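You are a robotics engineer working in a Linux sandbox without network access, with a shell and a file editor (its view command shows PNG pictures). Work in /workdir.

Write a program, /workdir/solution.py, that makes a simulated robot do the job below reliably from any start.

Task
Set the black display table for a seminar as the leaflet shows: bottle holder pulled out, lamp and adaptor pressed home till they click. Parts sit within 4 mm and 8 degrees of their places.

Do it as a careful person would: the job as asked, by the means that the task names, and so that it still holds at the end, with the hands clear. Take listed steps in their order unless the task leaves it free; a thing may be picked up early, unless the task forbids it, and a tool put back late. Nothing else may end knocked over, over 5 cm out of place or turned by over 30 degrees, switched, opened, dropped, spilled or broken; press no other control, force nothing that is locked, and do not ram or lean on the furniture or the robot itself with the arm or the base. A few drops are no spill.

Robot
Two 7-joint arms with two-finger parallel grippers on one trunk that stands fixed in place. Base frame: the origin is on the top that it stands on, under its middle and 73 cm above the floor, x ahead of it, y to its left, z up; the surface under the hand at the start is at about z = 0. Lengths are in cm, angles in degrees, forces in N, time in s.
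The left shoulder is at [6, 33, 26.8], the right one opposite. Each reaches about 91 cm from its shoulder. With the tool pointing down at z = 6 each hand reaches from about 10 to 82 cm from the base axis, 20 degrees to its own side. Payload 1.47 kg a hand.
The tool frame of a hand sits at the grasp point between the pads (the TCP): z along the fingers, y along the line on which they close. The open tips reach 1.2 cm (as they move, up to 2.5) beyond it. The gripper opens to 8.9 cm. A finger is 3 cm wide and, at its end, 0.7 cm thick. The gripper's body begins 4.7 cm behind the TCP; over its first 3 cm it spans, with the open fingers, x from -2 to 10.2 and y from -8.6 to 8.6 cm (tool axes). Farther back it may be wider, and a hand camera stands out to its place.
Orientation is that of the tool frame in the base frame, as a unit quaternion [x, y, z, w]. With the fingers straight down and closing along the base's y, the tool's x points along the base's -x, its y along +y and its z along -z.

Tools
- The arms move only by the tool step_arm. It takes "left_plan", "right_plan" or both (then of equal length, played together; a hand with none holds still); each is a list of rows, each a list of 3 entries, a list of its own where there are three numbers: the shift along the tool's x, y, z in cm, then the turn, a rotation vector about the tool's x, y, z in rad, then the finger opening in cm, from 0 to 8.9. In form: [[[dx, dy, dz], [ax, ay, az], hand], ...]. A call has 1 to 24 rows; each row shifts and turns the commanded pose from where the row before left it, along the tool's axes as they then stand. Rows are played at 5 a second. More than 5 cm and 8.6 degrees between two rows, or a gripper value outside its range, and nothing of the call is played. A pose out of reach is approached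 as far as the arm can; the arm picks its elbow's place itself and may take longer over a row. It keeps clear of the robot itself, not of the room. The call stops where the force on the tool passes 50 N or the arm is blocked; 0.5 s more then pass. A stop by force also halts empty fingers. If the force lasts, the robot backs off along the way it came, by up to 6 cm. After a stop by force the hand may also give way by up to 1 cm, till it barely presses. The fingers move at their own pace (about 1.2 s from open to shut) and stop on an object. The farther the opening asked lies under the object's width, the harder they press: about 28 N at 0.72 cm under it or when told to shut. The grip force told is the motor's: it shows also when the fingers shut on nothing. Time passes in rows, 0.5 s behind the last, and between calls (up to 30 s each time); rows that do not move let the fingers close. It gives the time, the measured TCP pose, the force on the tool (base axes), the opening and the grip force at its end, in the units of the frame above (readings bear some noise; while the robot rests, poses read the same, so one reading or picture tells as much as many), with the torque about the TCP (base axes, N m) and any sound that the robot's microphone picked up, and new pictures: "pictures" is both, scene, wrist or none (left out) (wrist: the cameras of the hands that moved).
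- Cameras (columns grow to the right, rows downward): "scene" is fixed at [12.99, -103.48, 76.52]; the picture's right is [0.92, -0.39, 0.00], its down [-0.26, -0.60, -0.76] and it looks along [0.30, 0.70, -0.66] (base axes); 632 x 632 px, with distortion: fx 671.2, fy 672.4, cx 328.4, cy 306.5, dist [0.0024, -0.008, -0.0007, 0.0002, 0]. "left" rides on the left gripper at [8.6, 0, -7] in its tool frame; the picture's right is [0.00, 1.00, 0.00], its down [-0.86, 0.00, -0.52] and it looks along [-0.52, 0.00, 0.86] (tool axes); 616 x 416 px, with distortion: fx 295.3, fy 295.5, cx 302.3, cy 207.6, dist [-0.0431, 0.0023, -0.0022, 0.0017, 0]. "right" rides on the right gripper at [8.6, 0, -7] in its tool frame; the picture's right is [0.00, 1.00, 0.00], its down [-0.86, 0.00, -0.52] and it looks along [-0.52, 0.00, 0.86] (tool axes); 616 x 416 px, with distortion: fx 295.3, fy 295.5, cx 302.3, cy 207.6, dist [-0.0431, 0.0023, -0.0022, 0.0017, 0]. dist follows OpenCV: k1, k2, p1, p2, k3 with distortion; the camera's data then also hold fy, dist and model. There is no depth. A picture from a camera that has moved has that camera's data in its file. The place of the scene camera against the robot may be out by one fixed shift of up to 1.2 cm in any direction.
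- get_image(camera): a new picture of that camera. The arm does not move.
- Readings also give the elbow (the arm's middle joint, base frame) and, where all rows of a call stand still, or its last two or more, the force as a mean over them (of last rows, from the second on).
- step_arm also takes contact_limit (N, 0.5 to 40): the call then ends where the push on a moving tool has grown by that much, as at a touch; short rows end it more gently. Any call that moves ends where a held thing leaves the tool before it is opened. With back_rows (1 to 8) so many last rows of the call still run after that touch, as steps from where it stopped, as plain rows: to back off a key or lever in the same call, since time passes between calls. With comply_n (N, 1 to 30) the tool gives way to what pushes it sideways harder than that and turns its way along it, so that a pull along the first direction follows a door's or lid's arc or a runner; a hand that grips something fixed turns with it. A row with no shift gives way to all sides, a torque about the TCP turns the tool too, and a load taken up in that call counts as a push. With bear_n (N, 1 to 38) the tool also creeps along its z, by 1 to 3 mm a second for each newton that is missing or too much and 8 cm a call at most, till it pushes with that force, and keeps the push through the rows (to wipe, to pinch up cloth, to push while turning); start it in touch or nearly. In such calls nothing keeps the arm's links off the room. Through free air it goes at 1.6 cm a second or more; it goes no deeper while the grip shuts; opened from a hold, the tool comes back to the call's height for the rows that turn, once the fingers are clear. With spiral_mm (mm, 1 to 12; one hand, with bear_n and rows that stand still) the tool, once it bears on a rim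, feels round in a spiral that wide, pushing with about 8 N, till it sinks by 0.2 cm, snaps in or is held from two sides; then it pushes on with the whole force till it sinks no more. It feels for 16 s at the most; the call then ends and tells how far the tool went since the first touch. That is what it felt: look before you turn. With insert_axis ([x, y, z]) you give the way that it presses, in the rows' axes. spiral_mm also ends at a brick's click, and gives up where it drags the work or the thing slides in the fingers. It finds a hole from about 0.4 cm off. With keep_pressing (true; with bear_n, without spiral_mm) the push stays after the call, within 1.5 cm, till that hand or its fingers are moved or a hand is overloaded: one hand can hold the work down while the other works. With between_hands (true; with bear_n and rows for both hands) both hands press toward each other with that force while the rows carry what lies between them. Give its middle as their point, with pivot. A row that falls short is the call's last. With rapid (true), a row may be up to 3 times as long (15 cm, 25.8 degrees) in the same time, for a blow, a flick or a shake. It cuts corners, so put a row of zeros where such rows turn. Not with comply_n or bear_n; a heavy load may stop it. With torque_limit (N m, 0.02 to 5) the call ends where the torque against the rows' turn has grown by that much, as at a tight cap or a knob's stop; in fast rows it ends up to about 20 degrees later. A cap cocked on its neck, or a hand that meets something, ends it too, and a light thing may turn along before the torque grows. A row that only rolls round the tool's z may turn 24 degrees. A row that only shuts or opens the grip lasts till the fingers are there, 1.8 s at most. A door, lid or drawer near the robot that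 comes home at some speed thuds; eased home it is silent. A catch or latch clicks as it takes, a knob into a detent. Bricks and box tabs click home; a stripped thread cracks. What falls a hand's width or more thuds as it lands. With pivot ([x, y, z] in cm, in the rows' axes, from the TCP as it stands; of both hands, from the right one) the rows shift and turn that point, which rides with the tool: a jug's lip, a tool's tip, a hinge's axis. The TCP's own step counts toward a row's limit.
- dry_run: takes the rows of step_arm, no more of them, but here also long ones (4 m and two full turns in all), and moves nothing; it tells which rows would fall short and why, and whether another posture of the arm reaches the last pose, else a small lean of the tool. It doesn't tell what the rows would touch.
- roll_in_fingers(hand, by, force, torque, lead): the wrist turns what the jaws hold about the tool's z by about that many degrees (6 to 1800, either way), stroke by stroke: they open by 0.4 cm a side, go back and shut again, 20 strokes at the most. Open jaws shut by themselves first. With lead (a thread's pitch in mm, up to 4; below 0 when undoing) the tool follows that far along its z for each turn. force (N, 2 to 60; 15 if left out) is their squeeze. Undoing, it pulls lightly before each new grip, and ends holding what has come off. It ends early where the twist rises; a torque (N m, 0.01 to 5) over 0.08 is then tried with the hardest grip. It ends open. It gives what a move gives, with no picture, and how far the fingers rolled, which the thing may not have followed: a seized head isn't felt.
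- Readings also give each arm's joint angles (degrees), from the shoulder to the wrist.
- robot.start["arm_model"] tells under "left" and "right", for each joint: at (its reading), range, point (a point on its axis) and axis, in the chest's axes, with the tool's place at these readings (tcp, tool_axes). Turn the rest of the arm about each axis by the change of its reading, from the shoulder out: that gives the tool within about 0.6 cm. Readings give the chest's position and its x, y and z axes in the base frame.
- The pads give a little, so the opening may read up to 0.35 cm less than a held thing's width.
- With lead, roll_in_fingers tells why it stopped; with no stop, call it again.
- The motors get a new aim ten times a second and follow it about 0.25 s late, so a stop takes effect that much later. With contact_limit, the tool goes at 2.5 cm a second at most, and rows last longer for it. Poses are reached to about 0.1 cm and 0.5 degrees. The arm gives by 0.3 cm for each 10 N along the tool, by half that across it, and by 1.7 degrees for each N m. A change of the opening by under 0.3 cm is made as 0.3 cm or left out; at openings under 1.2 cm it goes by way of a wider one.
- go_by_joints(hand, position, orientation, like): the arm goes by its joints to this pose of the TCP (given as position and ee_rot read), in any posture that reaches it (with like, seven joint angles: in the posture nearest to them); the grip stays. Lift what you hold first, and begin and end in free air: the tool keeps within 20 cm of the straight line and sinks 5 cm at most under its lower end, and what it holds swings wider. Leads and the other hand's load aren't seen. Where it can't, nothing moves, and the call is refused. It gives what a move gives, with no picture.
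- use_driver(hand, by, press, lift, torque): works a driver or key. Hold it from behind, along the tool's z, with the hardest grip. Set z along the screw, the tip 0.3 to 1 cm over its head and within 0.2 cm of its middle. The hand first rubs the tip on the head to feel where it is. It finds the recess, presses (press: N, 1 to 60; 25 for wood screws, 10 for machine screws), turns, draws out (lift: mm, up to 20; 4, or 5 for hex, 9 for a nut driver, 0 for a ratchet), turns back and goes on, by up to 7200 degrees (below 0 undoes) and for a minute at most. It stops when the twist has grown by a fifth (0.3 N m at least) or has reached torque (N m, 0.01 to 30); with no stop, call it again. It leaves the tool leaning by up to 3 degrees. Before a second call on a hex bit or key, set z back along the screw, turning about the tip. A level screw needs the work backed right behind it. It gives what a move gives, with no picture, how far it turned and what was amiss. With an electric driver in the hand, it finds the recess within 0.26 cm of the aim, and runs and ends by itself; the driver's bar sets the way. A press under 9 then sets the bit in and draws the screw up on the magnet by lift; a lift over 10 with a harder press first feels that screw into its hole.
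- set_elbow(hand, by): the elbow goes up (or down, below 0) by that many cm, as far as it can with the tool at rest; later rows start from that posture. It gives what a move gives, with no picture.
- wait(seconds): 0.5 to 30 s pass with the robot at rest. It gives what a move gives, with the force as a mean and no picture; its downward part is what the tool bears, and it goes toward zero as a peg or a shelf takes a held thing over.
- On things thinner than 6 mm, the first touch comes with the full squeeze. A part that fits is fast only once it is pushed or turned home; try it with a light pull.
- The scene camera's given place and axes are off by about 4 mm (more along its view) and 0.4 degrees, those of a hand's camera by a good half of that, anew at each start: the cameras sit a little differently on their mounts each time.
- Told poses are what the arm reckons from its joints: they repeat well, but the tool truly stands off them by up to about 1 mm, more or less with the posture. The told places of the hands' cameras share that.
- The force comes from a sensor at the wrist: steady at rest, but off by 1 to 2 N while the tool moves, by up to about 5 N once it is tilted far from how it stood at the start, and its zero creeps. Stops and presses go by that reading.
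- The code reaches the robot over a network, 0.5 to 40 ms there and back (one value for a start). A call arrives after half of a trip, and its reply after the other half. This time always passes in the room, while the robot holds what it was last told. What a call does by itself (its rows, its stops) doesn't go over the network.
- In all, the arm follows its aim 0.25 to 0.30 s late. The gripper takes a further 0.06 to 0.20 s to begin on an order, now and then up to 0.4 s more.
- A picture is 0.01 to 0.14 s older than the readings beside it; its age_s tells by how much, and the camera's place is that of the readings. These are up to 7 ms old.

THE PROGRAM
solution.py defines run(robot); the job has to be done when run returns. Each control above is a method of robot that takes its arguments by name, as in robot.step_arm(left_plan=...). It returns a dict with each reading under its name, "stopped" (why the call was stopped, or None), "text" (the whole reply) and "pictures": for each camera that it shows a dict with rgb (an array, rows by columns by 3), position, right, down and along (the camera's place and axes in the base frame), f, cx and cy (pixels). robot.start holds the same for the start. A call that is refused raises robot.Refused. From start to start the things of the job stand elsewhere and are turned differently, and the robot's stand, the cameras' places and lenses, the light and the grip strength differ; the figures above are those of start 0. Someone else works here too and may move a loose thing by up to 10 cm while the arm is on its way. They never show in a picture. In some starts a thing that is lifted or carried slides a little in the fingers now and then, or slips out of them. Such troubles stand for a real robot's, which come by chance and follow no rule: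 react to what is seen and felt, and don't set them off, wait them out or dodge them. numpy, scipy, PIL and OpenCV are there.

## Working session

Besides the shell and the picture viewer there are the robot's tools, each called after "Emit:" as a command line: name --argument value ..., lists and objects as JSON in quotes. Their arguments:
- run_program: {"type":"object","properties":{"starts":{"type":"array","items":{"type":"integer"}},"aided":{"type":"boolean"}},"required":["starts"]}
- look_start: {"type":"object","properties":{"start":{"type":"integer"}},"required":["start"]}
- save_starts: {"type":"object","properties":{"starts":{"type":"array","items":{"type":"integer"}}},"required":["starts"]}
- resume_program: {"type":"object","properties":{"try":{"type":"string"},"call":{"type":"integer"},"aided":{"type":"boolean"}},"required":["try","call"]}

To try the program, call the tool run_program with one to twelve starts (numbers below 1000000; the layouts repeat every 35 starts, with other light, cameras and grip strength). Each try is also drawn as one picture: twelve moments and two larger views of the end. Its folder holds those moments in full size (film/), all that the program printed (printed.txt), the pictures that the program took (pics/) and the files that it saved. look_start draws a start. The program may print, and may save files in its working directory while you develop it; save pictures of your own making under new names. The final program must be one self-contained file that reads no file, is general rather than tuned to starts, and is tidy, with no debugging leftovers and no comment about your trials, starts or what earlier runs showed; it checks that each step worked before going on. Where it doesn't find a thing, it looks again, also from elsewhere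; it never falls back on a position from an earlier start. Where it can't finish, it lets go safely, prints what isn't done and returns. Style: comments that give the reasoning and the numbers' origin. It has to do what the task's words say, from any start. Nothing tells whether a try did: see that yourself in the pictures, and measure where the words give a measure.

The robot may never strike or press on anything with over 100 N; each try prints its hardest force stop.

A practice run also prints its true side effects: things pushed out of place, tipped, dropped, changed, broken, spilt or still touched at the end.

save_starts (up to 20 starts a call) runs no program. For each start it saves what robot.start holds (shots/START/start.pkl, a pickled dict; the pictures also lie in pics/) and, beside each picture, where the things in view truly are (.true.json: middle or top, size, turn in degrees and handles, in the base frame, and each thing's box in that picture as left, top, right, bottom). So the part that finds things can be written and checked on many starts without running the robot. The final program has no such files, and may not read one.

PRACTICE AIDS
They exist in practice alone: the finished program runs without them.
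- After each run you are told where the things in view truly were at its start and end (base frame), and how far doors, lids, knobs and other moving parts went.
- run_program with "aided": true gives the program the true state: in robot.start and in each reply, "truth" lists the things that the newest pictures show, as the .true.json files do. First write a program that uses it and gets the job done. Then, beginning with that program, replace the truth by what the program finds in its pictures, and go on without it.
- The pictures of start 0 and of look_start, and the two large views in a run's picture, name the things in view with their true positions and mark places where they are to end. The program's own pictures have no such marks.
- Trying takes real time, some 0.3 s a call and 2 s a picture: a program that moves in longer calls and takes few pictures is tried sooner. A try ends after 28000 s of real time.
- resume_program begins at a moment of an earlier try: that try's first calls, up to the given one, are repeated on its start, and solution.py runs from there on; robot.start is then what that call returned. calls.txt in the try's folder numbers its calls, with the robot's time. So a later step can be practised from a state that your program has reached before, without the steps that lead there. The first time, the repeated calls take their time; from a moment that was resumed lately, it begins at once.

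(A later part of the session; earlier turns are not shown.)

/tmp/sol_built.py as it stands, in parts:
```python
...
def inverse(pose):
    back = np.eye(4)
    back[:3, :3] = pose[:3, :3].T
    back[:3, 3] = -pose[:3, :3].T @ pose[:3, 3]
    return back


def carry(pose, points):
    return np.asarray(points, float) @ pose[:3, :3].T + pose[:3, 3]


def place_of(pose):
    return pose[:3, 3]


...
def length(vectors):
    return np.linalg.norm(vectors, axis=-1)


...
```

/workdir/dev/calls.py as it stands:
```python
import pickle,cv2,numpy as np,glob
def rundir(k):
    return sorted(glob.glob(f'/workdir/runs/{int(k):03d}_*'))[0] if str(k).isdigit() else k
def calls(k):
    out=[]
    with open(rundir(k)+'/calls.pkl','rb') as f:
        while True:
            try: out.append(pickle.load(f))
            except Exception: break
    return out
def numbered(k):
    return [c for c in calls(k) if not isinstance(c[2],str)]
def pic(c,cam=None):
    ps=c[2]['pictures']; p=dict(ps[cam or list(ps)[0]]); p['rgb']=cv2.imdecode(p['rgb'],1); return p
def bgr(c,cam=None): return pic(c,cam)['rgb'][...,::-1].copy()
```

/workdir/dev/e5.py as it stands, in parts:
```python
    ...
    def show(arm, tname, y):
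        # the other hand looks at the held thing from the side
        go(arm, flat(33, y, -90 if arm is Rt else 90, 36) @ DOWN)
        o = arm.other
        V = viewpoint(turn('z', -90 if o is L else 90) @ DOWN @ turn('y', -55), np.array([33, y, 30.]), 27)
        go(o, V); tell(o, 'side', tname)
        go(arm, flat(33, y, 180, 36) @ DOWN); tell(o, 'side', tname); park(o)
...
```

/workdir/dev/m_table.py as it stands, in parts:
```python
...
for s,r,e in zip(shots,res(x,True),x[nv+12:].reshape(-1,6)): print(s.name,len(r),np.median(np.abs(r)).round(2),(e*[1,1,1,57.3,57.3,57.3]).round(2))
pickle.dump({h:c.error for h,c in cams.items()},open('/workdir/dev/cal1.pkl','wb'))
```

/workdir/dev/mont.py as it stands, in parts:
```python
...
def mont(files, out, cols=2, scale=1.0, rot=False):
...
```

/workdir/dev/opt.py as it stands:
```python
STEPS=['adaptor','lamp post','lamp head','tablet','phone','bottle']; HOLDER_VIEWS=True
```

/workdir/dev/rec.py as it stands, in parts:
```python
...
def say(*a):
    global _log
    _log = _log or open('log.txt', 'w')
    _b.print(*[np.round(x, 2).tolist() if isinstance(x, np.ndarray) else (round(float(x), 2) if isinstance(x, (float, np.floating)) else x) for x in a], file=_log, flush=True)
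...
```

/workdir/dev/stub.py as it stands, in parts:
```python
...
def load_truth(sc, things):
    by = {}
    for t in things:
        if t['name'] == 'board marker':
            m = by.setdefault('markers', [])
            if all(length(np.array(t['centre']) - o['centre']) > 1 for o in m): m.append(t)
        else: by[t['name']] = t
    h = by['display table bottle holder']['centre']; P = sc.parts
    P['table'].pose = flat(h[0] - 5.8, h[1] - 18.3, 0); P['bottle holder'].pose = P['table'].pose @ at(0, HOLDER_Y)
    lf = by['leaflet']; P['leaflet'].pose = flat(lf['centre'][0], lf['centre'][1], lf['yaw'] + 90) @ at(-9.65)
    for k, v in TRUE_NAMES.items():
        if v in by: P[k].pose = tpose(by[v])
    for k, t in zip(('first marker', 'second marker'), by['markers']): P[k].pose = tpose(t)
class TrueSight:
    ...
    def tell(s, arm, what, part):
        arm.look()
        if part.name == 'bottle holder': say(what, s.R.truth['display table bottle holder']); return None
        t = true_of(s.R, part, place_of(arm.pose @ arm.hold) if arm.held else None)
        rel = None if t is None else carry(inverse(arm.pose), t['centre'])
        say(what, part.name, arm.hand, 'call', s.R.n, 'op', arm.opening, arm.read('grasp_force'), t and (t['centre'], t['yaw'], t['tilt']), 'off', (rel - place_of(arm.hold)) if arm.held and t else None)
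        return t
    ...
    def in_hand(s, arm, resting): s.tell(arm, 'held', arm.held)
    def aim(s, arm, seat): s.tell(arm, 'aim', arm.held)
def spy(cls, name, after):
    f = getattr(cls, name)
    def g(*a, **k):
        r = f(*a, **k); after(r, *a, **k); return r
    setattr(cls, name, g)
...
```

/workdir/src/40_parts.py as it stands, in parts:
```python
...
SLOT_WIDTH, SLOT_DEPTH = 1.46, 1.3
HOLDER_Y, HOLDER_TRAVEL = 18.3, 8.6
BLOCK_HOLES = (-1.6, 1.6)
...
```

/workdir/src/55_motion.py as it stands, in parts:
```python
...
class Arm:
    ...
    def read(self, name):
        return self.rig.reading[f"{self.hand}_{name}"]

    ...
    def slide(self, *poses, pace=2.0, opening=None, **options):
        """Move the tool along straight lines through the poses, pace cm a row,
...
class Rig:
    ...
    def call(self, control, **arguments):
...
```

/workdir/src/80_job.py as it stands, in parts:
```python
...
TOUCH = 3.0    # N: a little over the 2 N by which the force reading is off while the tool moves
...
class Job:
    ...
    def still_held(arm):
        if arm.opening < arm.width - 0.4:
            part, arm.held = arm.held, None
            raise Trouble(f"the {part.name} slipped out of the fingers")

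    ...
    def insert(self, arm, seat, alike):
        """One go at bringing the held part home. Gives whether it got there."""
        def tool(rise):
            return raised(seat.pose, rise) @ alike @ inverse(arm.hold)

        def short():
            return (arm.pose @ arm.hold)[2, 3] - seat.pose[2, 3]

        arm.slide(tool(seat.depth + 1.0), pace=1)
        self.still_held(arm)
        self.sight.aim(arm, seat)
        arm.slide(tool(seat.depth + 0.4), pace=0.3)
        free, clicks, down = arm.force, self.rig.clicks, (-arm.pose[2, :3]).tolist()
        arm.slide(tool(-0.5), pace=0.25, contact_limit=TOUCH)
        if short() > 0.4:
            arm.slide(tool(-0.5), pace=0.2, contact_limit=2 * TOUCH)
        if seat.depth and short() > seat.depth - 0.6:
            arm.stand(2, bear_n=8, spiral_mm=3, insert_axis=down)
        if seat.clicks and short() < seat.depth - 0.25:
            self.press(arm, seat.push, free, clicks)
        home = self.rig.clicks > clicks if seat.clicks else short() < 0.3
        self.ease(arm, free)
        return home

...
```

```bash
cd /workdir && cat > dev/show.py <<'E'
import sys; sys.path.insert(0,'/workdir/dev')
from calls import *; from mont import mont
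# show.py run out cols scale call...
C=numbered(sys.argv[1]); ims=[]
for a in sys.argv[5:]:
    im=bgr(C[int(a)]); im=(255*(im/255.)**.8).astype(np.uint8); cv2.putText(im,a,(3,15),0,.5,(0,0,255),1); ims.append(im)
mont(ims,'/workdir/v/'+sys.argv[2],int(sys.argv[3]),float(sys.argv[4]))
E
python3 dev/show.py 12 a.png 2 1.2 22 30 38 52; cat dev/m_table.py | head -50
```

```text
from meas import *
cams={h:S.Camera() for h in S.HANDS}
shots=[mkshot('007_start1',n,cams) for n in 'c0 c1 c2 c3 c4 c5 c6 s0 s1 s2 s3 lc0 lc1 lc2 lc3'.split()]
print(np.round(np.mean([S.inverse(s.tool)@s.told for s in shots if s.hand=='right'],0),4)); print(np.round(np.mean([S.inverse(s.tool)@s.told for s in shots if s.hand=='left'],0),4)); print(np.std([S.inverse(s.tool)@s.told for s in shots],0).round(4))
D=dict(px=39.6,py=-15.0,pd=4.2,pw=7.0,sx=40.0,sy=-32.0,sd=8.1,hs=.95,hr=.25,hx=40.0,hy=-32.0,lx=39.6,ly=-44.25,ld=2.1,ax=32.4,ay=-23.4,ad=1.45,aw=23.4,bx=32.4,by=-40.35,bd=1.45,bw=8.4,fx=29.7,ry=-49.2,ly2=5.4,yaw=0,zp=6.7,zl=6.7)
K=list(D)
def model(v):
    d=dict(zip(K,v))
    m=[S.Mark(S.oblong(d['px'],d['py'],d['zp'],d['pd'],d['pw']),'light'),S.Mark(S.oblong(d['lx'],d['ly'],d['zl'],d['ld'],d['ld']),'light'),
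       S.Mark(S.ring(d['hr'],7.0,d['hx'],d['hy']+d['hs']),'dark'),S.Mark(S.ring(d['hr'],7.0,d['hx'],d['hy']-d['hs']),'dark'),
       S.Mark(S.oblong(d['ax'],d['ay'],6.7,d['ad'],d['aw']),'dark'),S.Mark(S.oblong(d['bx'],d['by'],6.7,d['bd'],d['bw']),'dark'),
       S.Mark(S.oblong(d['sx'],d['sy'],6.85,d['sd'],d['sd']),'light')]
    return m,S.at(39.6,-30,0)@S.turn('z',d['yaw'])@S.at(-39.6,30,0)
def pts(v):
    m,T=model(v); out=[]
    for k in m:
        c=np.vstack([k.corners,k.corners[:1]]); n=1 if len(c)>6 else 14
        t=((np.arange(n)+.5)/n*.8+.1)[None,:,None]
        P=(c[:-1,None]*(1-t)+c[1:,None]*t).reshape(-1,3); d=np.repeat(S.unit(np.diff(c,axis=0)),n,0)
        out.append((P,d,np.cross(d,S.UP),np.full(len(P),k.paint,'U8'),np.full(len(P),len(out))))
    return S.Lines(*[np.concatenate([o[i] for o in out]) for i in range(5)]),T
v0=np.array([D[k] for k in K]); x=np.r_[v0,np.zeros(12+6*len(shots))]; nv=len(K)
told=[s.told.copy() for s in shots]
def setx(x):
    for i,h in enumerate(S.HANDS): cams[h].error=S.twist(x[nv+6*i:nv+6*i+6])
    for i,s in enumerate(shots): s.told=told[i]@S.twist(x[nv+12+6*i:nv+18+6*i])
sig=np.r_[np.full(nv,1.),np.tile([.3,.3,.3,.006,.006,.006],2),np.tile([.03,.03,.03,.001,.001,.001],len(shots))]; x0=x.copy()
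for reach in (9,6,3,2,2):
    setx(x); L,T=pts(x[:nv]); obs=[]
    for s in shots:
        see=s.sees(S.carry(T,L.points),[S.Box((16,-15,0),(23,-9,16.6)),S.Box((29.5,-57,0),(51,-53.5,15))]); l=L.only(see); px,ac=s.draw(l,T); o,w=s.edges(px,ac,l.paints,reach)
        if reach>3: w=w*~np.isin(l.sources,(2,3))
        obs.append((see,px+o[:,None]*ac,ac,w))
    def res(x,parts=False):
        setx(x); L,T=pts(x[:nv]); r=[]
        for s,(see,q,ac,w) in zip(shots,obs): r.append(((s.project(S.carry(T,L.points[see]))-q)*ac).sum(1)*w)
        if parts: return r
        r=np.concatenate(r); r=r/np.sqrt(np.sqrt(1+(r/.4)**2))
        return np.r_[r/1.0,(x-x0)/sig]
    x=least_squares(res,x,x_scale=sig,max_nfev=8).x
print({k:round(a,3) for k,a in zip(K,x.tolist())})
print(x[nv:nv+12].reshape(2,6)*[1,1,1,57.3,57.3,57.3])
for s,r,e in zip(shots,res(x,True),x[nv+12:].reshape(-1,6)): print(s.name,len(r),np.median(np.abs(r)).round(2),(e*[1,1,1,57.3,57.3,57.3]).round(2))
pickle.dump({h:c.error for h,c in cams.items()},open('/workdir/dev/cal1.pkl','wb'))
```

View /workdir/v/a.png

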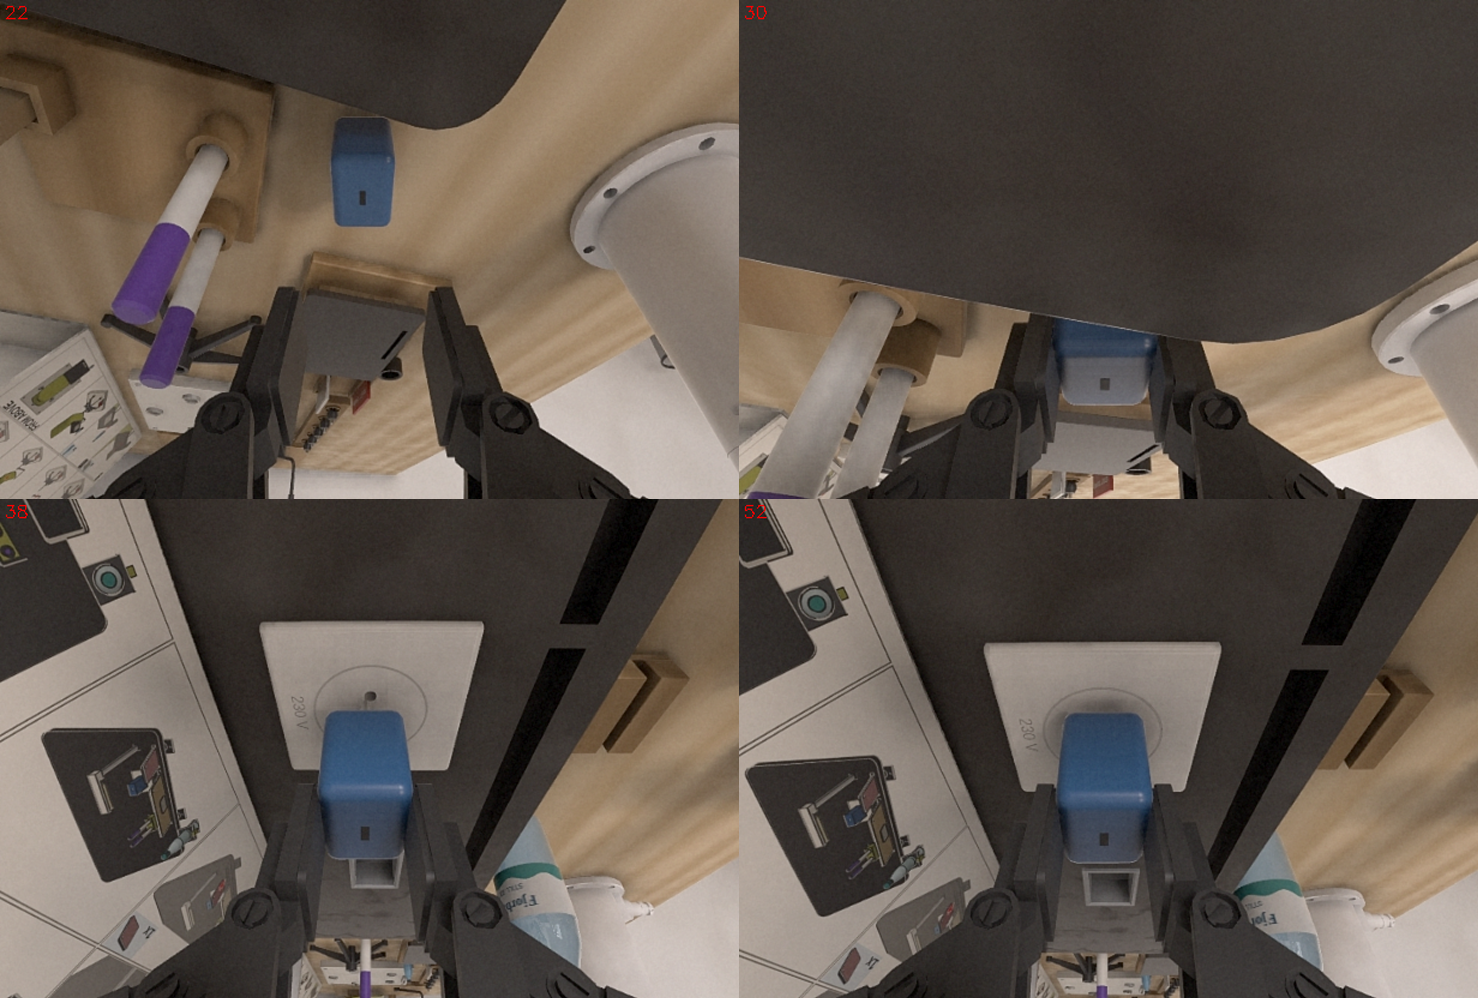

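```bash
cd /workdir && grep -v "^  go" runs/011_start43/log.txt | cut -c1-230 | sed -n 1,200p | grep -v "stopped in row" | awk '/== adaptor/,/== lamp head/' ; grep check runs/011_start43/log.txt | cut -c1-150
```

```text
(no output)
```

```bash
cd /workdir && cut -c1-200 runs/011_start43/log.txt | grep -n -i "adaptor" | head; cut -c1-200 runs/011_start43/log.txt | sed -n '/adaptor/,$p' | grep -v "^  go" | head -70
```

```text
81:PLAN adaptor right 0.0 0.0 [72.08, 66.58, 0.0, 26.91, -0.0, 86.5, 144.1]
82:view adaptor right call 167 [27.94, 34.81, 14.6] F [0.1, 0.5, -0.4] op 4.21 0.1 ([27.9, 34.8, 3.0], 108.0, 0) off None
83:near adaptor right call 170 [27.89, 34.77, 9.15] F [0.2, 0.6, -0.4] op 4.21 0.1 ([27.9, 34.8, 3.0], 108.0, 0) off None
84:held adaptor right call 174 [27.88, 34.75, 5.66] F [0.1, 0.3, -0.4] op 2.99 27.8 ([27.8, 34.8, 3.0], 108.0, 0) off [-0.08, 0.06, 0.04]
85:lifted adaptor right call 177 [27.87, 34.75, 14.88] F [0.2, 0.6, -0.8] op 2.99 27.5 ([27.8, 34.8, 12.2], 108.0, 0) off [-0.07, 0.05, 0.06]
86:above adaptor right call 183 [35.14, -6.99, 15.6] F [0.3, 0.6, -1.0] op 2.99 27.8 ([35.1, -6.9, 12.9], 90.0, 0) off [-0.08, 0.04, 0.08]
87:hover adaptor right call 186 [35.08, -7.01, 13.54] F [0.2, 0.5, -0.9] op 2.99 27.9 ([35.1, -7.0, 10.9], 90.0, 0) off [-0.0, -0.02, 0.02]
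90:touch adaptor right call 189 [35.16, -6.93, 12.62] F [-0.1, 0.3, -0.3] op 2.99 28.6 ([35.1, -6.9, 10.0], 90.0, 0) off [-0.02, 0.06, 0.0]
105:pressed adaptor right call 205 [35.25, -6.88, 12.61] F [-6.7, -5.6, 29.2] op 2.99 27.7 ([35.2, -6.8, 10.0], 90.0, 0) off [-0.08, 0.05, -0.01]
108:left adaptor right call 211 [35.07, -7.02, 21.38] F [0.1, 0.5, -0.5] op 4.21 0.0 ([35.7, -7.1, 9.6], 90.0, 12) off None
PLAN adaptor right 0.0 0.0 [72.08, 66.58, 0.0, 26.91, -0.0, 86.5, 144.1]
view adaptor right call 167 [27.94, 34.81, 14.6] F [0.1, 0.5, -0.4] op 4.21 0.1 ([27.9, 34.8, 3.0], 108.0, 0) off None
near adaptor right call 170 [27.89, 34.77, 9.15] F [0.2, 0.6, -0.4] op 4.21 0.1 ([27.9, 34.8, 3.0], 108.0, 0) off None
held adaptor right call 174 [27.88, 34.75, 5.66] F [0.1, 0.3, -0.4] op 2.99 27.8 ([27.8, 34.8, 3.0], 108.0, 0) off [-0.08, 0.06, 0.04]
lifted adaptor right call 177 [27.87, 34.75, 14.88] F [0.2, 0.6, -0.8] op 2.99 27.5 ([27.8, 34.8, 12.2], 108.0, 0) off [-0.07, 0.05, 0.06]
above adaptor right call 183 [35.14, -6.99, 15.6] F [0.3, 0.6, -1.0] op 2.99 27.8 ([35.1, -6.9, 12.9], 90.0, 0) off [-0.08, 0.04, 0.08]
hover adaptor right call 186 [35.08, -7.01, 13.54] F [0.2, 0.5, -0.9] op 2.99 27.9 ([35.1, -7.0, 10.9], 90.0, 0) off [-0.0, -0.02, 0.02]
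   # 187 step_arm 211.2 stopped in row 6 (right hand): TOUCH
  touch at 1.95 [-0.4, 0.1, 1.2]
touch adaptor right call 189 [35.16, -6.93, 12.62] F [-0.1, 0.3, -0.3] op 2.99 28.6 ([35.1, -6.9, 10.0], 90.0, 0) off [-0.02, 0.06, 0.0]
  push 1.95 [0.8, 0.1, 2.4]
  push 1.95 [-0.8, -0.3, 5.3]
  push 1.95 [-1.9, 0.0, 7.7]
  push 1.95 [-2.9, -0.6, 9.9]
  push 1.95 [-3.7, -1.4, 12.2]
  push 1.95 [-4.6, -2.4, 14.6]
  push 1.95 [-4.9, -2.8, 16.6]
  push 1.95 [-4.5, -2.8, 17.9]
  push 1.95 [-5.0, -3.4, 20.0]
  push 1.95 [-5.8, -4.5, 22.5]
  push 1.95 [-6.4, -5.0, 24.3]
  push 1.94 [-7.2, -5.8, 26.8]
  push 1.94 [-6.9, -5.1, 28.2]
  push 1.94 [-7.1, -6.2, 30.3]
pressed adaptor right call 205 [35.25, -6.88, 12.61] F [-6.7, -5.6, 29.2] op 2.99 27.7 ([35.2, -6.8, 10.0], 90.0, 0) off [-0.08, 0.05, -0.01]
  eased 1.77 [-0.2, -1.8, -0.3]
  reckoned [35.1, -7.03, 9.82]
left adaptor right call 211 [35.07, -7.02, 21.38] F [0.1, 0.5, -0.5] op 4.21 0.0 ([35.7, -7.1, 9.6], 90.0, 12) off None
PLAN lamp post left 0.0 0.0 [-5.01, -16.72, 0.0, 128.53, 0.0, 68.19, 85.98]
view lamp post left call 219 [44.67, 36.41, 26.17] F [0.2, 0.1, 0.0] op 2.55 0.0 ([44.7, 36.4, 9.7], -89.0, 0) off None
near lamp post left call 222 [44.75, 36.36, 21.49] F [0.0, 0.2, 0.2] op 2.55 0.0 ([44.7, 36.4, 9.7], -89.0, 0) off None
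held lamp post left call 226 [44.78, 36.37, 17.21] F [-0.2, 0.1, 0.0] op 1.2 27.4 ([44.7, 36.4, 9.7], -89.0, 0) off [0.01, -0.1, 0.02]
lifted lamp post left call 229 [44.7, 36.4, 26.49] F [0.3, 0.0, -0.5] op 1.2 28.0 ([44.6, 36.4, 19.0], -89.0, 0) off [-0.01, -0.09, -0.0]
above lamp post left call 235 [34.62, -19.1, 25.91] F [0.1, 0.1, -0.2] op 1.2 27.9 ([34.7, -19.0, 18.4], 0.0, 0) off [-0.09, 0.09, 0.02]
hover lamp post left call 238 [34.59, -19.31, 23.84] F [0.0, 0.1, -0.3] op 1.2 27.9 ([34.6, -19.3, 16.3], 0.0, 0) off [-0.01, 0.06, 0.05]
   # 239 step_arm 273.1 stopped in row 7 (left hand): TOUCH
  touch at 1.74 [0.1, 0.2, -0.1]
touch lamp post left call 241 [34.61, -19.25, 22.66] F [0.1, 0.2, -0.4] op 1.2 28.0 ([34.6, -19.2, 15.1], 0.0, 0) off [0.01, 0.1, 0.07]
  push 1.61 [0.0, 0.0, -0.1]
  push 1.6 [0.0, 0.1, -0.1]
  push 1.48 [0.0, 0.2, -0.1]
  push 1.34 [0.1, 0.0, 0.0]
  push 1.22 [0.1, 0.0, -0.1]
  push 1.19 [0.1, 0.2, 0.0]
  push 1.07 [0.2, 0.0, -0.1]
  push 0.91 [0.2, 0.0, 0.1]
  push 0.92 [0.3, -0.1, 0.0]
  push 0.8 [0.1, 0.1, 0.2]
  push 0.63 [-0.1, -0.1, 0.1]
  push 0.52 [-0.2, 0.3, 0.0]
  push 0.49 [0.0, 0.4, 0.0]
  push 0.37 [0.2, 0.1, 0.1]
  push 0.23 [0.0, -0.2, 0.0]
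  push 0.09 [-0.1, 0.0, -0.1]
  push 0.09 [0.0, 0.2, -0.2]
  push -0.04 [0.0, -0.2, -0.2]
  push -0.19 [0.0, -0.3, -0.4]
  push -0.18 [0.0, -0.1, 0.0]
  push -0.33 [0.0, 0.0, 0.1]
  push -0.46 [0.0, 0.0, 0.0]
  push -0.57 [0.1, -0.1, 0.0]
  push -0.58 [-0.1, 0.2, 2.4]
  push -0.58 [-0.3, 0.5, 4.1]
  push -0.58 [-0.2, 0.5, 4.4]
  push -0.59 [-0.3, 0.8, 5.6]
  push -0.55 [-0.7, 1.2, 6.8]
  push -0.55 [-0.5, 1.0, 8.1]
  push -0.55 [-0.8, 1.7, 9.4]
pressed lamp post left call 273 [34.62, -19.36, 20.34] F [-0.7, 1.8, 9.0] op 1.2 28.3 ([34.6, -19.3, 12.8], 0.0, 0) off [0.02, 0.11, 0.05]
  eased -0.57 [-0.1, -0.6, 2.5]
```

```bash
cd /workdir && python3 - <<'E'
import re
p='src/40_parts.py'; s=open(p).read()
s=s.replace("HOLDER_Y, HOLDER_TRAVEL = 18.3, 8.6","HOLDER_Y, HOLDER_TRAVEL = 18.4, 8.6"); open(p,'w').write(s)
p='dev/stub.py'; s=open(p).read()
s=s.replace("h[1] - 18.3","h[1] - HOLDER_Y")
s=s.replace("    def aim(s, arm, seat): s.tell(arm, 'aim', arm.held)","""    def aim(s, arm, seat):
        t = s.tell(arm, 'aim', arm.held)
        if t:
            rel = carry(inverse(arm.pose), t['centre'])
            if length(rel - place_of(arm.hold)) > 0.18: say('SLID'); arm.hold[:3, 3] = rel""")
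open(p,'w').write(s)
p='src/80_job.py'; s=open(p).read()
s=s.replace("""        arm.slide(tool(seat.depth + 1.0), pace=1)
        self.still_held(arm)
        self.sight.aim(arm, seat)
        arm.slide(tool(seat.depth + 0.4), pace=0.3)
""","""        self.sight.aim(arm, seat)
        arm.slide(tool(seat.depth + 1.0), pace=0.5, contact_limit=TOUCH + 1)
        self.still_held(arm)
        self.sight.aim(arm, seat)
        arm.slide(tool(seat.depth + 0.4), pace=0.3, contact_limit=TOUCH + 1)
""").replace("spiral_mm=3","spiral_mm=5")
open(p,'w').write(s)
E
python3 dev/build.py rec.py stub.py opt.py e8.py
```

```text
(no output)
```

Emit:
run_program --starts '[43,38]' --aided true

```text
start 43: the program ran to its end; ended at 304 s after 212 calls; force stops 0; side effects: none; picture: runs/013_start43/film.png
truly, at the start (base frame, cm): small bottle middle [20.6, 14.1, 8.3], turned -21.0 degrees; display tablet middle [28.2, -30.3, 8.1], turned 1.0 degrees; phone middle [28.3, -35.0, 8.2], turned 1.0 degrees; board marker middle [35.4, 42.5, 7.1], turned -89.0 degrees; board marker middle [35.5, 36.5, 7.1], turned -89.0 degrees; pen block middle [7.5, -8.5, 2.2], turned 28.0 degrees; lamp post middle [44.7, 36.4, 9.7], turned -89.0 degrees; mains adaptor middle [27.9, 34.8, 3.0], turned 108.0 degrees; leaflet middle [51.7, -1.4, 20.0], turned -92.0 degrees; marker board middle [40.2, 39.4, 1.8], turned -89.0 degrees; display table bottle holder middle [30.5, 21.4, 5.0], slid to 0.0 (shut 0.0, open 8.6); model table middle [22.1, 53.5, 2.7], turned -90.0 degrees; model star base middle [39.1, 61.9, 2.2], turned -90.0 degrees; model table rest middle [22.4, 58.2, 1.4], turned -90.0 degrees
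truly, at the end (base frame, cm): small bottle middle [20.6, 14.1, 8.3], turned -21.0 degrees; display tablet middle [28.2, -30.3, 8.1], turned 1.0 degrees; phone middle [24.1, -15.4, 11.5], turned 90.0 degrees; board marker middle [35.4, 42.5, 7.1], turned -89.0 degrees; board marker middle [35.5, 36.5, 7.1], turned -89.0 degrees; pen block middle [7.5, -8.5, 2.2], turned 28.0 degrees; lamp post middle [34.6, -19.3, 12.7], turned 1.0 degrees; lamp head middle [34.4, -13.7, 21.1], turned -88.0 degrees; mains adaptor middle [35.1, -7.0, 8.3], turned 90.0 degrees; model table middle [22.1, 53.5, 2.7], turned -90.0 degrees; castor body middle [27.5, -52.3, 2.8], turned -90.0 degrees; castor stem middle [13.3, -62.5, 2.8], turned -90.0 degrees; model table rest middle [22.4, 58.2, 1.4], turned -90.0 degrees; body rest middle [28.0, -52.2, 1.5], turned -90.0 degrees; castor axle middle [15.1, -70.6, 4.1], turned -90.0 degrees; grey castor wheel middle [13.3, -55.2, 0.9], turned -90.0 degrees
truly, parts that move: display table bottle holder slides from 0 (shut) to 86 (open) mm: 0 at the start, 0 to 0 on the way, 0 at the end

start 38: the program crashed; ended at 116 s after 91 calls; force stops 0; side effects: demo adaptor is still touched; picture: runs/013_start38/film.png
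truly, at the start (base frame, cm): small bottle middle [18.1, -9.1, 8.3], turned -73.0 degrees; display tablet middle [35.5, -62.9, 8.1], turned 5.0 degrees; phone middle [35.9, -67.6, 8.2], turned 5.0 degrees; board marker middle [33.1, 10.0, 7.1], turned -82.0 degrees; board marker middle [34.0, 4.0, 7.1], turned -82.0 degrees; pen block middle [19.3, -24.8, 2.2], turned 47.0 degrees; lamp post middle [43.2, 5.2, 9.7], turned -82.0 degrees; lamp head middle [9.6, -45.6, 1.0], turned -173.0 degrees; mains adaptor middle [21.2, -55.8, 3.0], turned 10.0 degrees; marker board middle [38.3, 7.5, 1.8], turned -82.0 degrees; display table bottle holder middle [30.5, -13.6, 5.0], slid to 0.0 (shut 0.0, open 8.6); leaflet middle [50.3, -29.1, 20.0], turned -86.0 degrees; grey castor wheel middle [13.3, -81.8, 0.9], turned -90.0 degrees; model table middle [22.2, 18.5, 2.7], turned -90.0 degrees; model star base middle [39.2, 26.9, 2.2], turned -90.0 degrees; grey castor wheel middle [13.3, -90.2, 0.9], turned -90.0 degrees
truly, at the end (base frame, cm): small bottle middle [18.1, -9.1, 8.3], turned -73.0 degrees; display tablet middle [35.5, -62.9, 8.1], turned 5.0 degrees; phone middle [35.9, -67.6, 8.2], turned 5.0 degrees; board marker middle [33.1, 10.0, 7.1], turned -82.0 degrees; board marker middle [34.0, 4.0, 7.1], turned -82.0 degrees; pen block middle [19.3, -24.8, 2.2], turned 47.0 degrees; lamp post middle [43.2, 5.2, 9.7], turned -82.0 degrees; lamp head middle [9.6, -45.6, 1.0], turned -173.0 degrees; mains adaptor middle [35.2, -42.2, 8.8], turned -90.0 degrees; leaflet middle [50.3, -29.1, 20.0], turned -86.0 degrees; adaptor rest middle [18.9, -37.6, 1.3], turned -90.0 degrees; device block middle [35.7, -65.3, 1.5], turned -85.0 degrees; display table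 bottle holder middle [30.5, -13.6, 5.0], slid to 0.0 (shut 0.0, open 8.6); castor strip middle [18.9, 50.4, 0.7], turned -90.0 degrees; model castor middle [18.9, 41.4, 2.3], turned -90.0 degrees
truly, parts that move: display table bottle holder slides from 0 (shut) to 86 (open) mm: 0 at the start, 0 to 0 on the way, 0 at the end
Traceback (most recent call last):
  File "solution.py", line 1460, in run
    job.install(seat)
    ~~~~~~~~~~~^^^^^^
  File "solution.py", line 1329, in install
    self.put(arm, seat)
    ~~~~~~~~^^^^^^^^^^^
  File "solution.py", line 1252, in put
    raise Trouble(f"the {seat.part.name} did not go home")
<run_path>.Trouble: the adaptor did not go home
```

```bash
cd /workdir && cut -c1-210 runs/013_start43/log.txt | sed 's/step_arm//; s/stopped in row/row/; s/contact_limit/cl/' ; echo; cut -c1-210 runs/013_start38/log.txt | sed 's/step_arm//; s/stopped in row/row/; s/contact_limit/cl/'
```

```text
== adaptor
  go right [28.04, 34.17, 14.93] [70.0, 43.0, -1.0, 71.0, 12.0, 55.0, 135.0] op 4.16
check adaptor right call 22 op 4.16 0.1 ([27.9, 34.8, 3.0], 108.0, 0) off None
check adaptor right call 25 op 4.16 0.1 ([27.9, 34.8, 3.0], 108.0, 0) off None
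     play {'cl': 4.0} [28.1, 34.18, 5.97] F [0.1, 0.2, -0.2]
held adaptor right call 30 op 2.99 28.2 ([27.9, 34.8, 3.0], 107.0, 1) off [0.0, 0.0, 0.0]
  go right [35.09, -7.7, 15.94] [33.0, -16.0, 3.0, 148.0, 21.0, 41.0, 111.0] op 2.99
aim adaptor right call 37 op 2.99 27.8 ([35.1, -7.0, 11.7], 90.0, 1) off [0.31, 0.01, 1.23]
SLID
     play {'cl': 4.0} [35.2, -7.89, 15.21] F [0.1, 0.2, -0.8]
aim adaptor right call 40 op 2.99 28.3 ([35.2, -7.2, 11.0], 89.0, 1) off [-0.04, -0.02, -0.05]
     play {'cl': 4.0} [35.09, -7.82, 14.58] F [0.1, 0.3, -0.8]
   # 42  58.1 row 6 (right hand): TOUCH
     play {'cl': 3.0} [35.11, -7.76, 13.78] F [0.9, 0.3, 0.1]
   # 43  59.5 row 4 (right hand): TOUCH
     play {'cl': 6.0} [35.13, -7.74, 13.67] F [1.0, 0.4, 1.1]
   # 44  62.2 the right tool went since the first touch: [0.02, -0.09, -0.59] | row 2 (right hand): it sank and bears again, or is held from two sides; the commanded pose is now the measured 
     play {'bear_n': 8, 'spiral_mm': 5, 'insert_axis': [0.2744288728164548, -0.0001958807086484271, 0.9616073811049071]} [35.15, -7.83, 13.07] F [0.8, 0.5, 0.9]
   # 45  64.1 row 4 (right hand): TOUCH
     play {'cl': 12.0} [35.18, -7.81, 13.04] F [0.4, 0.2, 0.7]
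   # 46  65.7 row 4 (right hand): TOUCH
     play {'cl': 12.0} [35.19, -7.81, 13.04] F [-0.2, 0.0, 0.7]
   # 47  67.5 row 4 (right hand): TOUCH
     play {'cl': 12.0} [35.22, -7.8, 13.02] F [-0.3, 0.1, 0.1]
   # 48  69.0 row 4 (right hand): TOUCH
     play {'cl': 12.0} [35.15, -7.77, 13.03] F [-0.4, -0.1, 0.7]
   # 49  70.6 row 4 (right hand): TOUCH
     play {'cl': 12.0} [35.18, -7.76, 13.01] F [-0.1, 0.2, -0.2]
     play {'cl': 12.0} [35.19, -7.76, 13.01] F [-2.9, -1.7, 10.0]
     play {'cl': 12.0} [35.21, -7.74, 12.9] F [-7.6, -2.5, 20.2]
   # 52  74.4 heard: snap | row 3 (right hand): TOUCH
     play {'cl': 9.0} [35.17, -7.71, 12.49] F [-1.4, 0.1, 0.0]
check adaptor right call 60 op 4.21 0.1 ([35.1, -7.0, 8.3], 90.0, 0) off None
== lamp post
  go left [44.71, 36.37, 26.16] [-6.0, -17.0, 1.0, 128.0, 0.0, 68.0, 86.0] op 2.39
check lamp post left call 68 op 2.39 0.1 ([44.7, 36.4, 9.7], -89.0, 0) off None
check lamp post left call 71 op 2.39 0.0 ([44.7, 36.4, 9.7], -89.0, 0) off None
     play {'cl': 4.0} [44.68, 36.46, 17.24] F [0.2, 0.2, 0.3]
held lamp post left call 76 op 1.2 27.9 ([44.6, 36.4, 9.7], -88.0, 0) off [0.0, -0.1, -0.0]
  go left [34.52, -19.35, 25.93] [58.0, 25.0, 4.0, 79.0, -2.0, 76.0, -117.0] op 1.2
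aim lamp post left call 83 op 1.2 28.0 ([34.6, -19.2, 18.4], 1.0, 0) off [-0.01, 0.1, 0.01]
     play {'cl': 4.0} [34.61, -19.24, 23.92] F [0.4, 0.2, -0.1]
aim lamp post left call 86 op 1.2 27.5 ([34.7, -19.2, 16.4], 0.0, 0) off [-0.03, 0.02, 0.01]
     play {'cl': 4.0} [34.61, -19.3, 23.39] F [0.1, 0.1, -0.4]
   # 88  129.1 row 14 (left hand): TOUCH
     play {'cl': 3.0} [34.53, -19.38, 20.37] F [0.2, -0.1, 0.3]
     play {'cl': 12.0} [34.55, -19.42, 20.35] F [-0.7, 1.3, 8.4]
   # 90  132.7 heard: snap | row 5 (left hand): TOUCH
     play {'cl': 12.0} [34.49, -19.36, 20.24] F [-0.9, 2.1, 1.0]
check lamp post left call 97 op 2.39 0.0 ([34.6, -19.3, 12.7], 1.0, 0) off None
== lamp head
  go right [12.14, -16.12, 12.3] [93.0, -37.0, 4.0, 168.0, -20.0, 71.0, 142.0] op 3.8
check lamp head right call 108 op 3.8 0.1 ([17.4, -20.0, 1.0], 144.0, 0) off None
check lamp head right call 111 op 3.8 0.1 ([17.4, -20.0, 1.0], 144.0, 0) off None
     play {'cl': 4.0} [12.12, -16.15, 3.27] F [0.1, 0.1, -0.4]
held lamp head right call 116 op 2.6 28.0 ([17.3, -20.0, 1.0], 144.0, 0) off [-0.07, 0.06, -0.04]
  go right [34.58, -20.31, 27.43] [3.0, -37.0, 0.0, 147.0, 32.0, 72.0, -98.0] op 2.6
aim lamp head right call 123 op 2.6 28.1 ([34.5, -13.7, 25.3], -89.0, 0) off [0.1, 0.01, -0.05]
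     play {'cl': 4.0} [34.59, -20.22, 25.49] F [0.2, 0.6, -0.4]
aim lamp head right call 126 op 2.6 28.1 ([34.4, -13.7, 23.3], -89.0, 0) off [0.02, -0.05, -0.06]
     play {'cl': 4.0} [34.58, -20.22, 24.82] F [0.3, 0.6, -0.6]
   # 128  184.0 row 5 (right hand): TOUCH
     play {'cl': 3.0} [34.6, -20.24, 24.23] F [0.0, 0.4, 0.3]
   # 129  185.4 row 4 (right hand): TOUCH
     play {'cl': 6.0} [34.58, -20.24, 23.9] F [0.2, 0.5, -3.1]
   # 130  195.2 the right tool went since the first touch: [-0.04, -0.1, -0.12] | row 2 (right hand): it sank and bears again, or is held from two sides; the commanded pose is now the measure
     play {'bear_n': 8, 'spiral_mm': 5, 'insert_axis': [-0.49998100117792693, 0.0003399789213068827, 0.8660363057490433]} [34.6, -20.33, 23.67] F [0.3, 1.9, -0.8]
   # 131  197.1 row 5 (right hand): TOUCH
     play {'cl': 12.0} [34.61, -20.33, 23.65] F [-0.5, 1.1, 0.3]
   # 132  199.1 row 5 (right hand): TOUCH
     play {'cl': 12.0} [34.63, -20.31, 23.65] F [-0.7, 0.8, 0.4]
     play {'cl': 12.0} [34.63, -20.34, 23.64] F [-3.5, 2.3, 11.9]
   # 134  202.2 heard: snap
     play {'cl': 12.0} [34.65, -20.34, 23.22] F [-6.3, 1.7, 15.1]
check lamp head right call 142 op 3.84 0.1 ([34.4, -13.7, 21.1], -88.0, 1) off None
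== bottle
TROUBLE no hand gets at the bottle holder's knob
[('small bottle', [20.6, 14.1, 8.3], 0)]
[('small bottle', [20.6, 14.1, 8.3], 0)]
== tablet
  go left [28.22, -30.21, 23.24] [70.0, 46.0, 2.0, 50.0, -2.0, 85.0, -108.0] op 2.0
check tablet left call 157 op 2.0 0.0 ([28.2, -30.3, 8.1], 1.0, 0) off None
   # 158  232.1 left hand out of reach, approached as far as the arm can: row 4 (row 4: the arm would meet the other arm; short by 0.7 cm and 0.0 degrees)
check tablet left call 160 op 2.0 0.0 ([28.2, -30.3, 8.1], 1.0, 0) off None
   # 161  233.9 left hand out of reach, approached as far as the arm can: row 1 (row 1: the arm would meet the other arm; short by 0.9 cm and 0.0 degrees)
   # 162  234.7 left hand out of reach, approached as far as the arm can: row 1 (row 1: the arm would meet the other arm; short by 0.3 cm and 0.0 degrees)
     play {'cl': 4.0} [28.19, -30.3, 19.99] F [-0.1, 0.1, 0.2]
TROUBLE the fingers shut to 0.0 cm on the tablet
[('display tablet', [28.2, -30.3, 8.1], 0)]
[('display tablet', [28.2, -30.3, 8.1], 0)]
== phone
  go right [28.27, -34.99, 23.44] [-5.0, -53.0, -0.0, 157.0, -0.0, 76.0, -6.0] op 2.05
check phone right call 179 op 2.05 0.0 ([28.3, -35.0, 8.2], 1.0, 0) off None
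check phone right call 182 op 2.05 0.1 ([28.3, -35.0, 8.2], 1.0, 0) off None
     play {'cl': 4.0} [28.34, -34.99, 14.49] F [0.1, 0.5, -0.3]
held phone right call 187 op 0.81 28.4 ([28.3, -35.0, 8.2], 1.0, 0) off [0.0, 0.0, 0.0]
  go right [26.1, -15.4, 22.97] [44.0, -47.0, 0.0, 156.0, -4.0, 67.0, -44.0] op 0.81
aim phone right call 194 op 0.81 28.4 ([26.7, -15.3, 16.8], 90.0, 6) off [0.12, -0.06, -0.05]
     play {'cl': 4.0} [26.1, -15.37, 20.93] F [0.0, 0.6, -1.7]
aim phone right call 197 op 0.81 27.5 ([26.7, -15.3, 14.7], 90.0, 6) off [0.09, -0.06, -0.01]
     play {'cl': 4.0} [26.16, -15.5, 20.36] F [0.0, 0.7, -1.7]
   # 199  281.0 row 9 (right hand): TOUCH
     play {'cl': 3.0} [26.12, -15.4, 18.65] F [0.0, 0.7, -1.7]
check phone right call 204 op 7.04 0.0 ([24.1, -15.4, 11.5], 90.0, 32) off None
no posture left [18.69, 13.61, 36.22]

== adaptor
  go right [21.21, -55.8, 14.55] [-57.0, -34.0, 1.0, 162.0, 1.0, 52.0, 113.0] op 4.23
check adaptor right call 21 op 4.23 0.0 ([21.2, -55.8, 3.0], 10.0, 0) off None
check adaptor right call 24 op 4.23 0.1 ([21.2, -55.8, 3.0], 10.0, 0) off None
     play {'cl': 4.0} [21.27, -55.74, 5.59] F [-0.2, 0.2, 0.0]
held adaptor right call 29 op 2.99 27.6 ([21.2, -55.7, 3.0], 10.0, 1) off [-0.02, 0.1, 0.0]
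  go right [35.15, -42.12, 15.49] [-16.0, -27.0, -1.0, 155.0, -1.0, 52.0, -106.0] op 2.99
aim adaptor right call 35 op 2.99 28.2 ([35.1, -42.1, 12.8], -90.0, 1) off [-0.03, -0.0, 0.11]
     play {'cl': 4.0} [35.16, -42.22, 13.62] F [-0.1, -0.1, -0.4]
aim adaptor right call 38 op 2.99 27.7 ([35.1, -42.1, 10.9], -90.0, 1) off [0.06, -0.02, 0.1]
     play {'cl': 4.0} [35.15, -42.19, 12.93] F [-0.2, -0.2, -0.1]
   # 40  55.7 row 5 (right hand): TOUCH
     play {'cl': 3.0} [35.15, -42.22, 12.24] F [-0.7, -0.4, 0.8]
   # 41  56.9 row 4 (right hand): TOUCH
     play {'cl': 6.0} [35.16, -42.22, 12.1] F [-1.2, 0.1, 2.5]
   # 42  60.5 the right tool went since the first touch: [0.04, -0.05, -0.59] | row 2 (right hand): it sank and bears again, or is held from two sides; the commanded pose is now the measured 
     play {'bear_n': 8, 'spiral_mm': 5, 'insert_axis': [-0.002820818037230797, -0.005661641876144081, 0.9999799941983174]} [35.21, -42.27, 11.53] F [0.0, -0.4, 1.1]
   # 43  62.0 row 4 (right hand): TOUCH
     play {'cl': 12.0} [35.22, -42.27, 11.49] F [-0.5, -0.2, 0.9]
   # 44  63.4 row 4 (right hand): TOUCH
     play {'cl': 12.0} [35.22, -42.27, 11.48] F [-1.1, -0.1, 0.9]
   # 45  65.0 row 4 (right hand): TOUCH
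     play {'cl': 12.0} [35.22, -42.27, 11.48] F [-1.1, 0.2, 0.9]
   # 46  66.4 row 4 (right hand): TOUCH
     play {'cl': 12.0} [35.18, -42.26, 11.45] F [-1.2, 0.2, 0.9]
   # 47  68.0 row 4 (right hand): TOUCH
     play {'cl': 12.0} [35.18, -42.26, 11.45] F [-1.2, 0.2, 1.1]
   # 48  69.5 row 4 (right hand): TOUCH
     play {'cl': 12.0} [35.18, -42.26, 11.45] F [-1.1, 0.0, 0.9]
   # 49  71.0 row 4 (right hand): TOUCH
     play {'cl': 12.0} [35.18, -42.26, 11.45] F [-1.2, -0.1, 1.0]
   # 50  72.5 row 4 (right hand): TOUCH
     play {'cl': 12.0} [35.18, -42.26, 11.45] F [-1.0, 0.0, 1.0]
aim adaptor right call 55 op 2.99 28.0 ([35.2, -42.2, 8.8], -90.0, 1) off [-0.03, 0.09, 0.05]
   # 56  76.8 row 2 (right hand): TOUCH
     play {'cl': 4.0} [35.18, -42.27, 11.73] F [-0.9, 0.0, 2.5]
aim adaptor right call 58 op 2.99 28.0 ([35.2, -42.2, 9.1], -90.0, 1) off [-0.02, 0.08, 0.03]
   # 59  79.0 row 3 (right hand): TOUCH
     play {'cl': 4.0} [35.16, -42.24, 11.84] F [-0.9, 0.2, 2.0]
   # 60  80.2 row 3 (right hand): TOUCH
     play {'cl': 3.0} [35.18, -42.21, 11.56] F [-0.1, 0.0, -0.9]
   # 61  81.4 row 3 (right hand): TOUCH
     play {'cl': 6.0} [35.18, -42.21, 11.55] F [-0.5, -0.1, 0.2]
   # 62  82.9 row 4 (right hand): TOUCH
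     play {'cl': 12.0} [35.18, -42.26, 11.5] F [-0.5, 0.0, 0.3]
   # 63  84.3 row 4 (right hand): TOUCH
     play {'cl': 12.0} [35.18, -42.26, 11.48] F [-1.2, 0.2, 0.4]
   # 64  85.8 row 4 (right hand): TOUCH
     play {'cl': 12.0} [35.18, -42.26, 11.47] F [-1.1, 0.0, 0.9]
   # 65  87.3 row 4 (right hand): TOUCH
     play {'cl': 12.0} [35.18, -42.26, 11.47] F [-1.0, 0.0, 0.8]
   # 66  88.9 row 4 (right hand): TOUCH
     play {'cl': 12.0} [35.18, -42.26, 11.47] F [-1.1, 0.2, 0.7]
   # 67  90.3 row 4 (right hand): TOUCH
     play {'cl': 12.0} [35.18, -42.26, 11.47] F [-1.1, 0.1, 0.6]
   # 68  91.8 row 4 (right hand): TOUCH
     play {'cl': 12.0} [35.18, -42.26, 11.47] F [-1.1, 0.1, 0.7]
   # 69  93.4 row 4 (right hand): TOUCH
     play {'cl': 12.0} [35.18, -42.26, 11.47] F [-0.9, 0.0, 0.9]
aim adaptor right call 73 op 2.99 27.8 ([35.2, -42.2, 8.8], -90.0, 1) off [-0.01, 0.08, 0.07]
   # 74  97.1 row 3 (right hand): TOUCH
     play {'cl': 4.0} [35.15, -42.2, 11.72] F [-1.6, 0.1, 2.3]
aim adaptor right call 76 op 2.99 28.3 ([35.1, -42.2, 9.1], -90.0, 0) off [-0.06, -0.0, 0.02]
   # 77  99.3 row 3 (right hand): TOUCH
     play {'cl': 4.0} [35.16, -42.21, 11.8] F [-1.1, 0.3, 2.3]
   # 78  100.4 row 3 (right hand): TOUCH
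     play {'cl': 3.0} [35.16, -42.2, 11.52] F [0.1, -0.2, -1.9]
   # 79  101.6 row 3 (right hand): TOUCH
     play {'cl': 6.0} [35.17, -42.2, 11.53] F [-1.0, 0.1, 0.3]
   # 80  103.1 row 4 (right hand): TOUCH
     play {'cl': 12.0} [35.19, -42.2, 11.49] F [-0.5, -0.1, 0.2]
   # 81  104.5 row 4 (right hand): TOUCH
     play {'cl': 12.0} [35.19, -42.2, 11.49] F [-0.9, 0.2, 0.8]
   # 82  106.1 row 4 (right hand): TOUCH
     play {'cl': 12.0} [35.19, -42.2, 11.48] F [-0.9, 0.4, 0.7]
   # 83  107.5 row 4 (right hand): TOUCH
     play {'cl': 12.0} [35.19, -42.2, 11.47] F [-1.1, 0.1, 0.8]
   # 84  109.0 row 4 (right hand): TOUCH
     play {'cl': 12.0} [35.19, -42.2, 11.47] F [-1.0, 0.4, 0.7]
   # 85  110.5 row 4 (right hand): TOUCH
     play {'cl': 12.0} [35.18, -42.22, 11.46] F [-1.0, 0.2, 0.6]
   # 86  112.0 row 4 (right hand): TOUCH
     play {'cl': 12.0} [35.18, -42.22, 11.47] F [-1.0, 0.3, 0.8]
   # 87  113.6 row 4 (right hand): TOUCH
     play {'cl': 12.0} [35.18, -42.22, 11.47] F [-1.0, 0.1, 0.9]
TROUBLE the adaptor did not go home
[('mains adaptor', [35.2, -42.2, 8.8], 1)]
```

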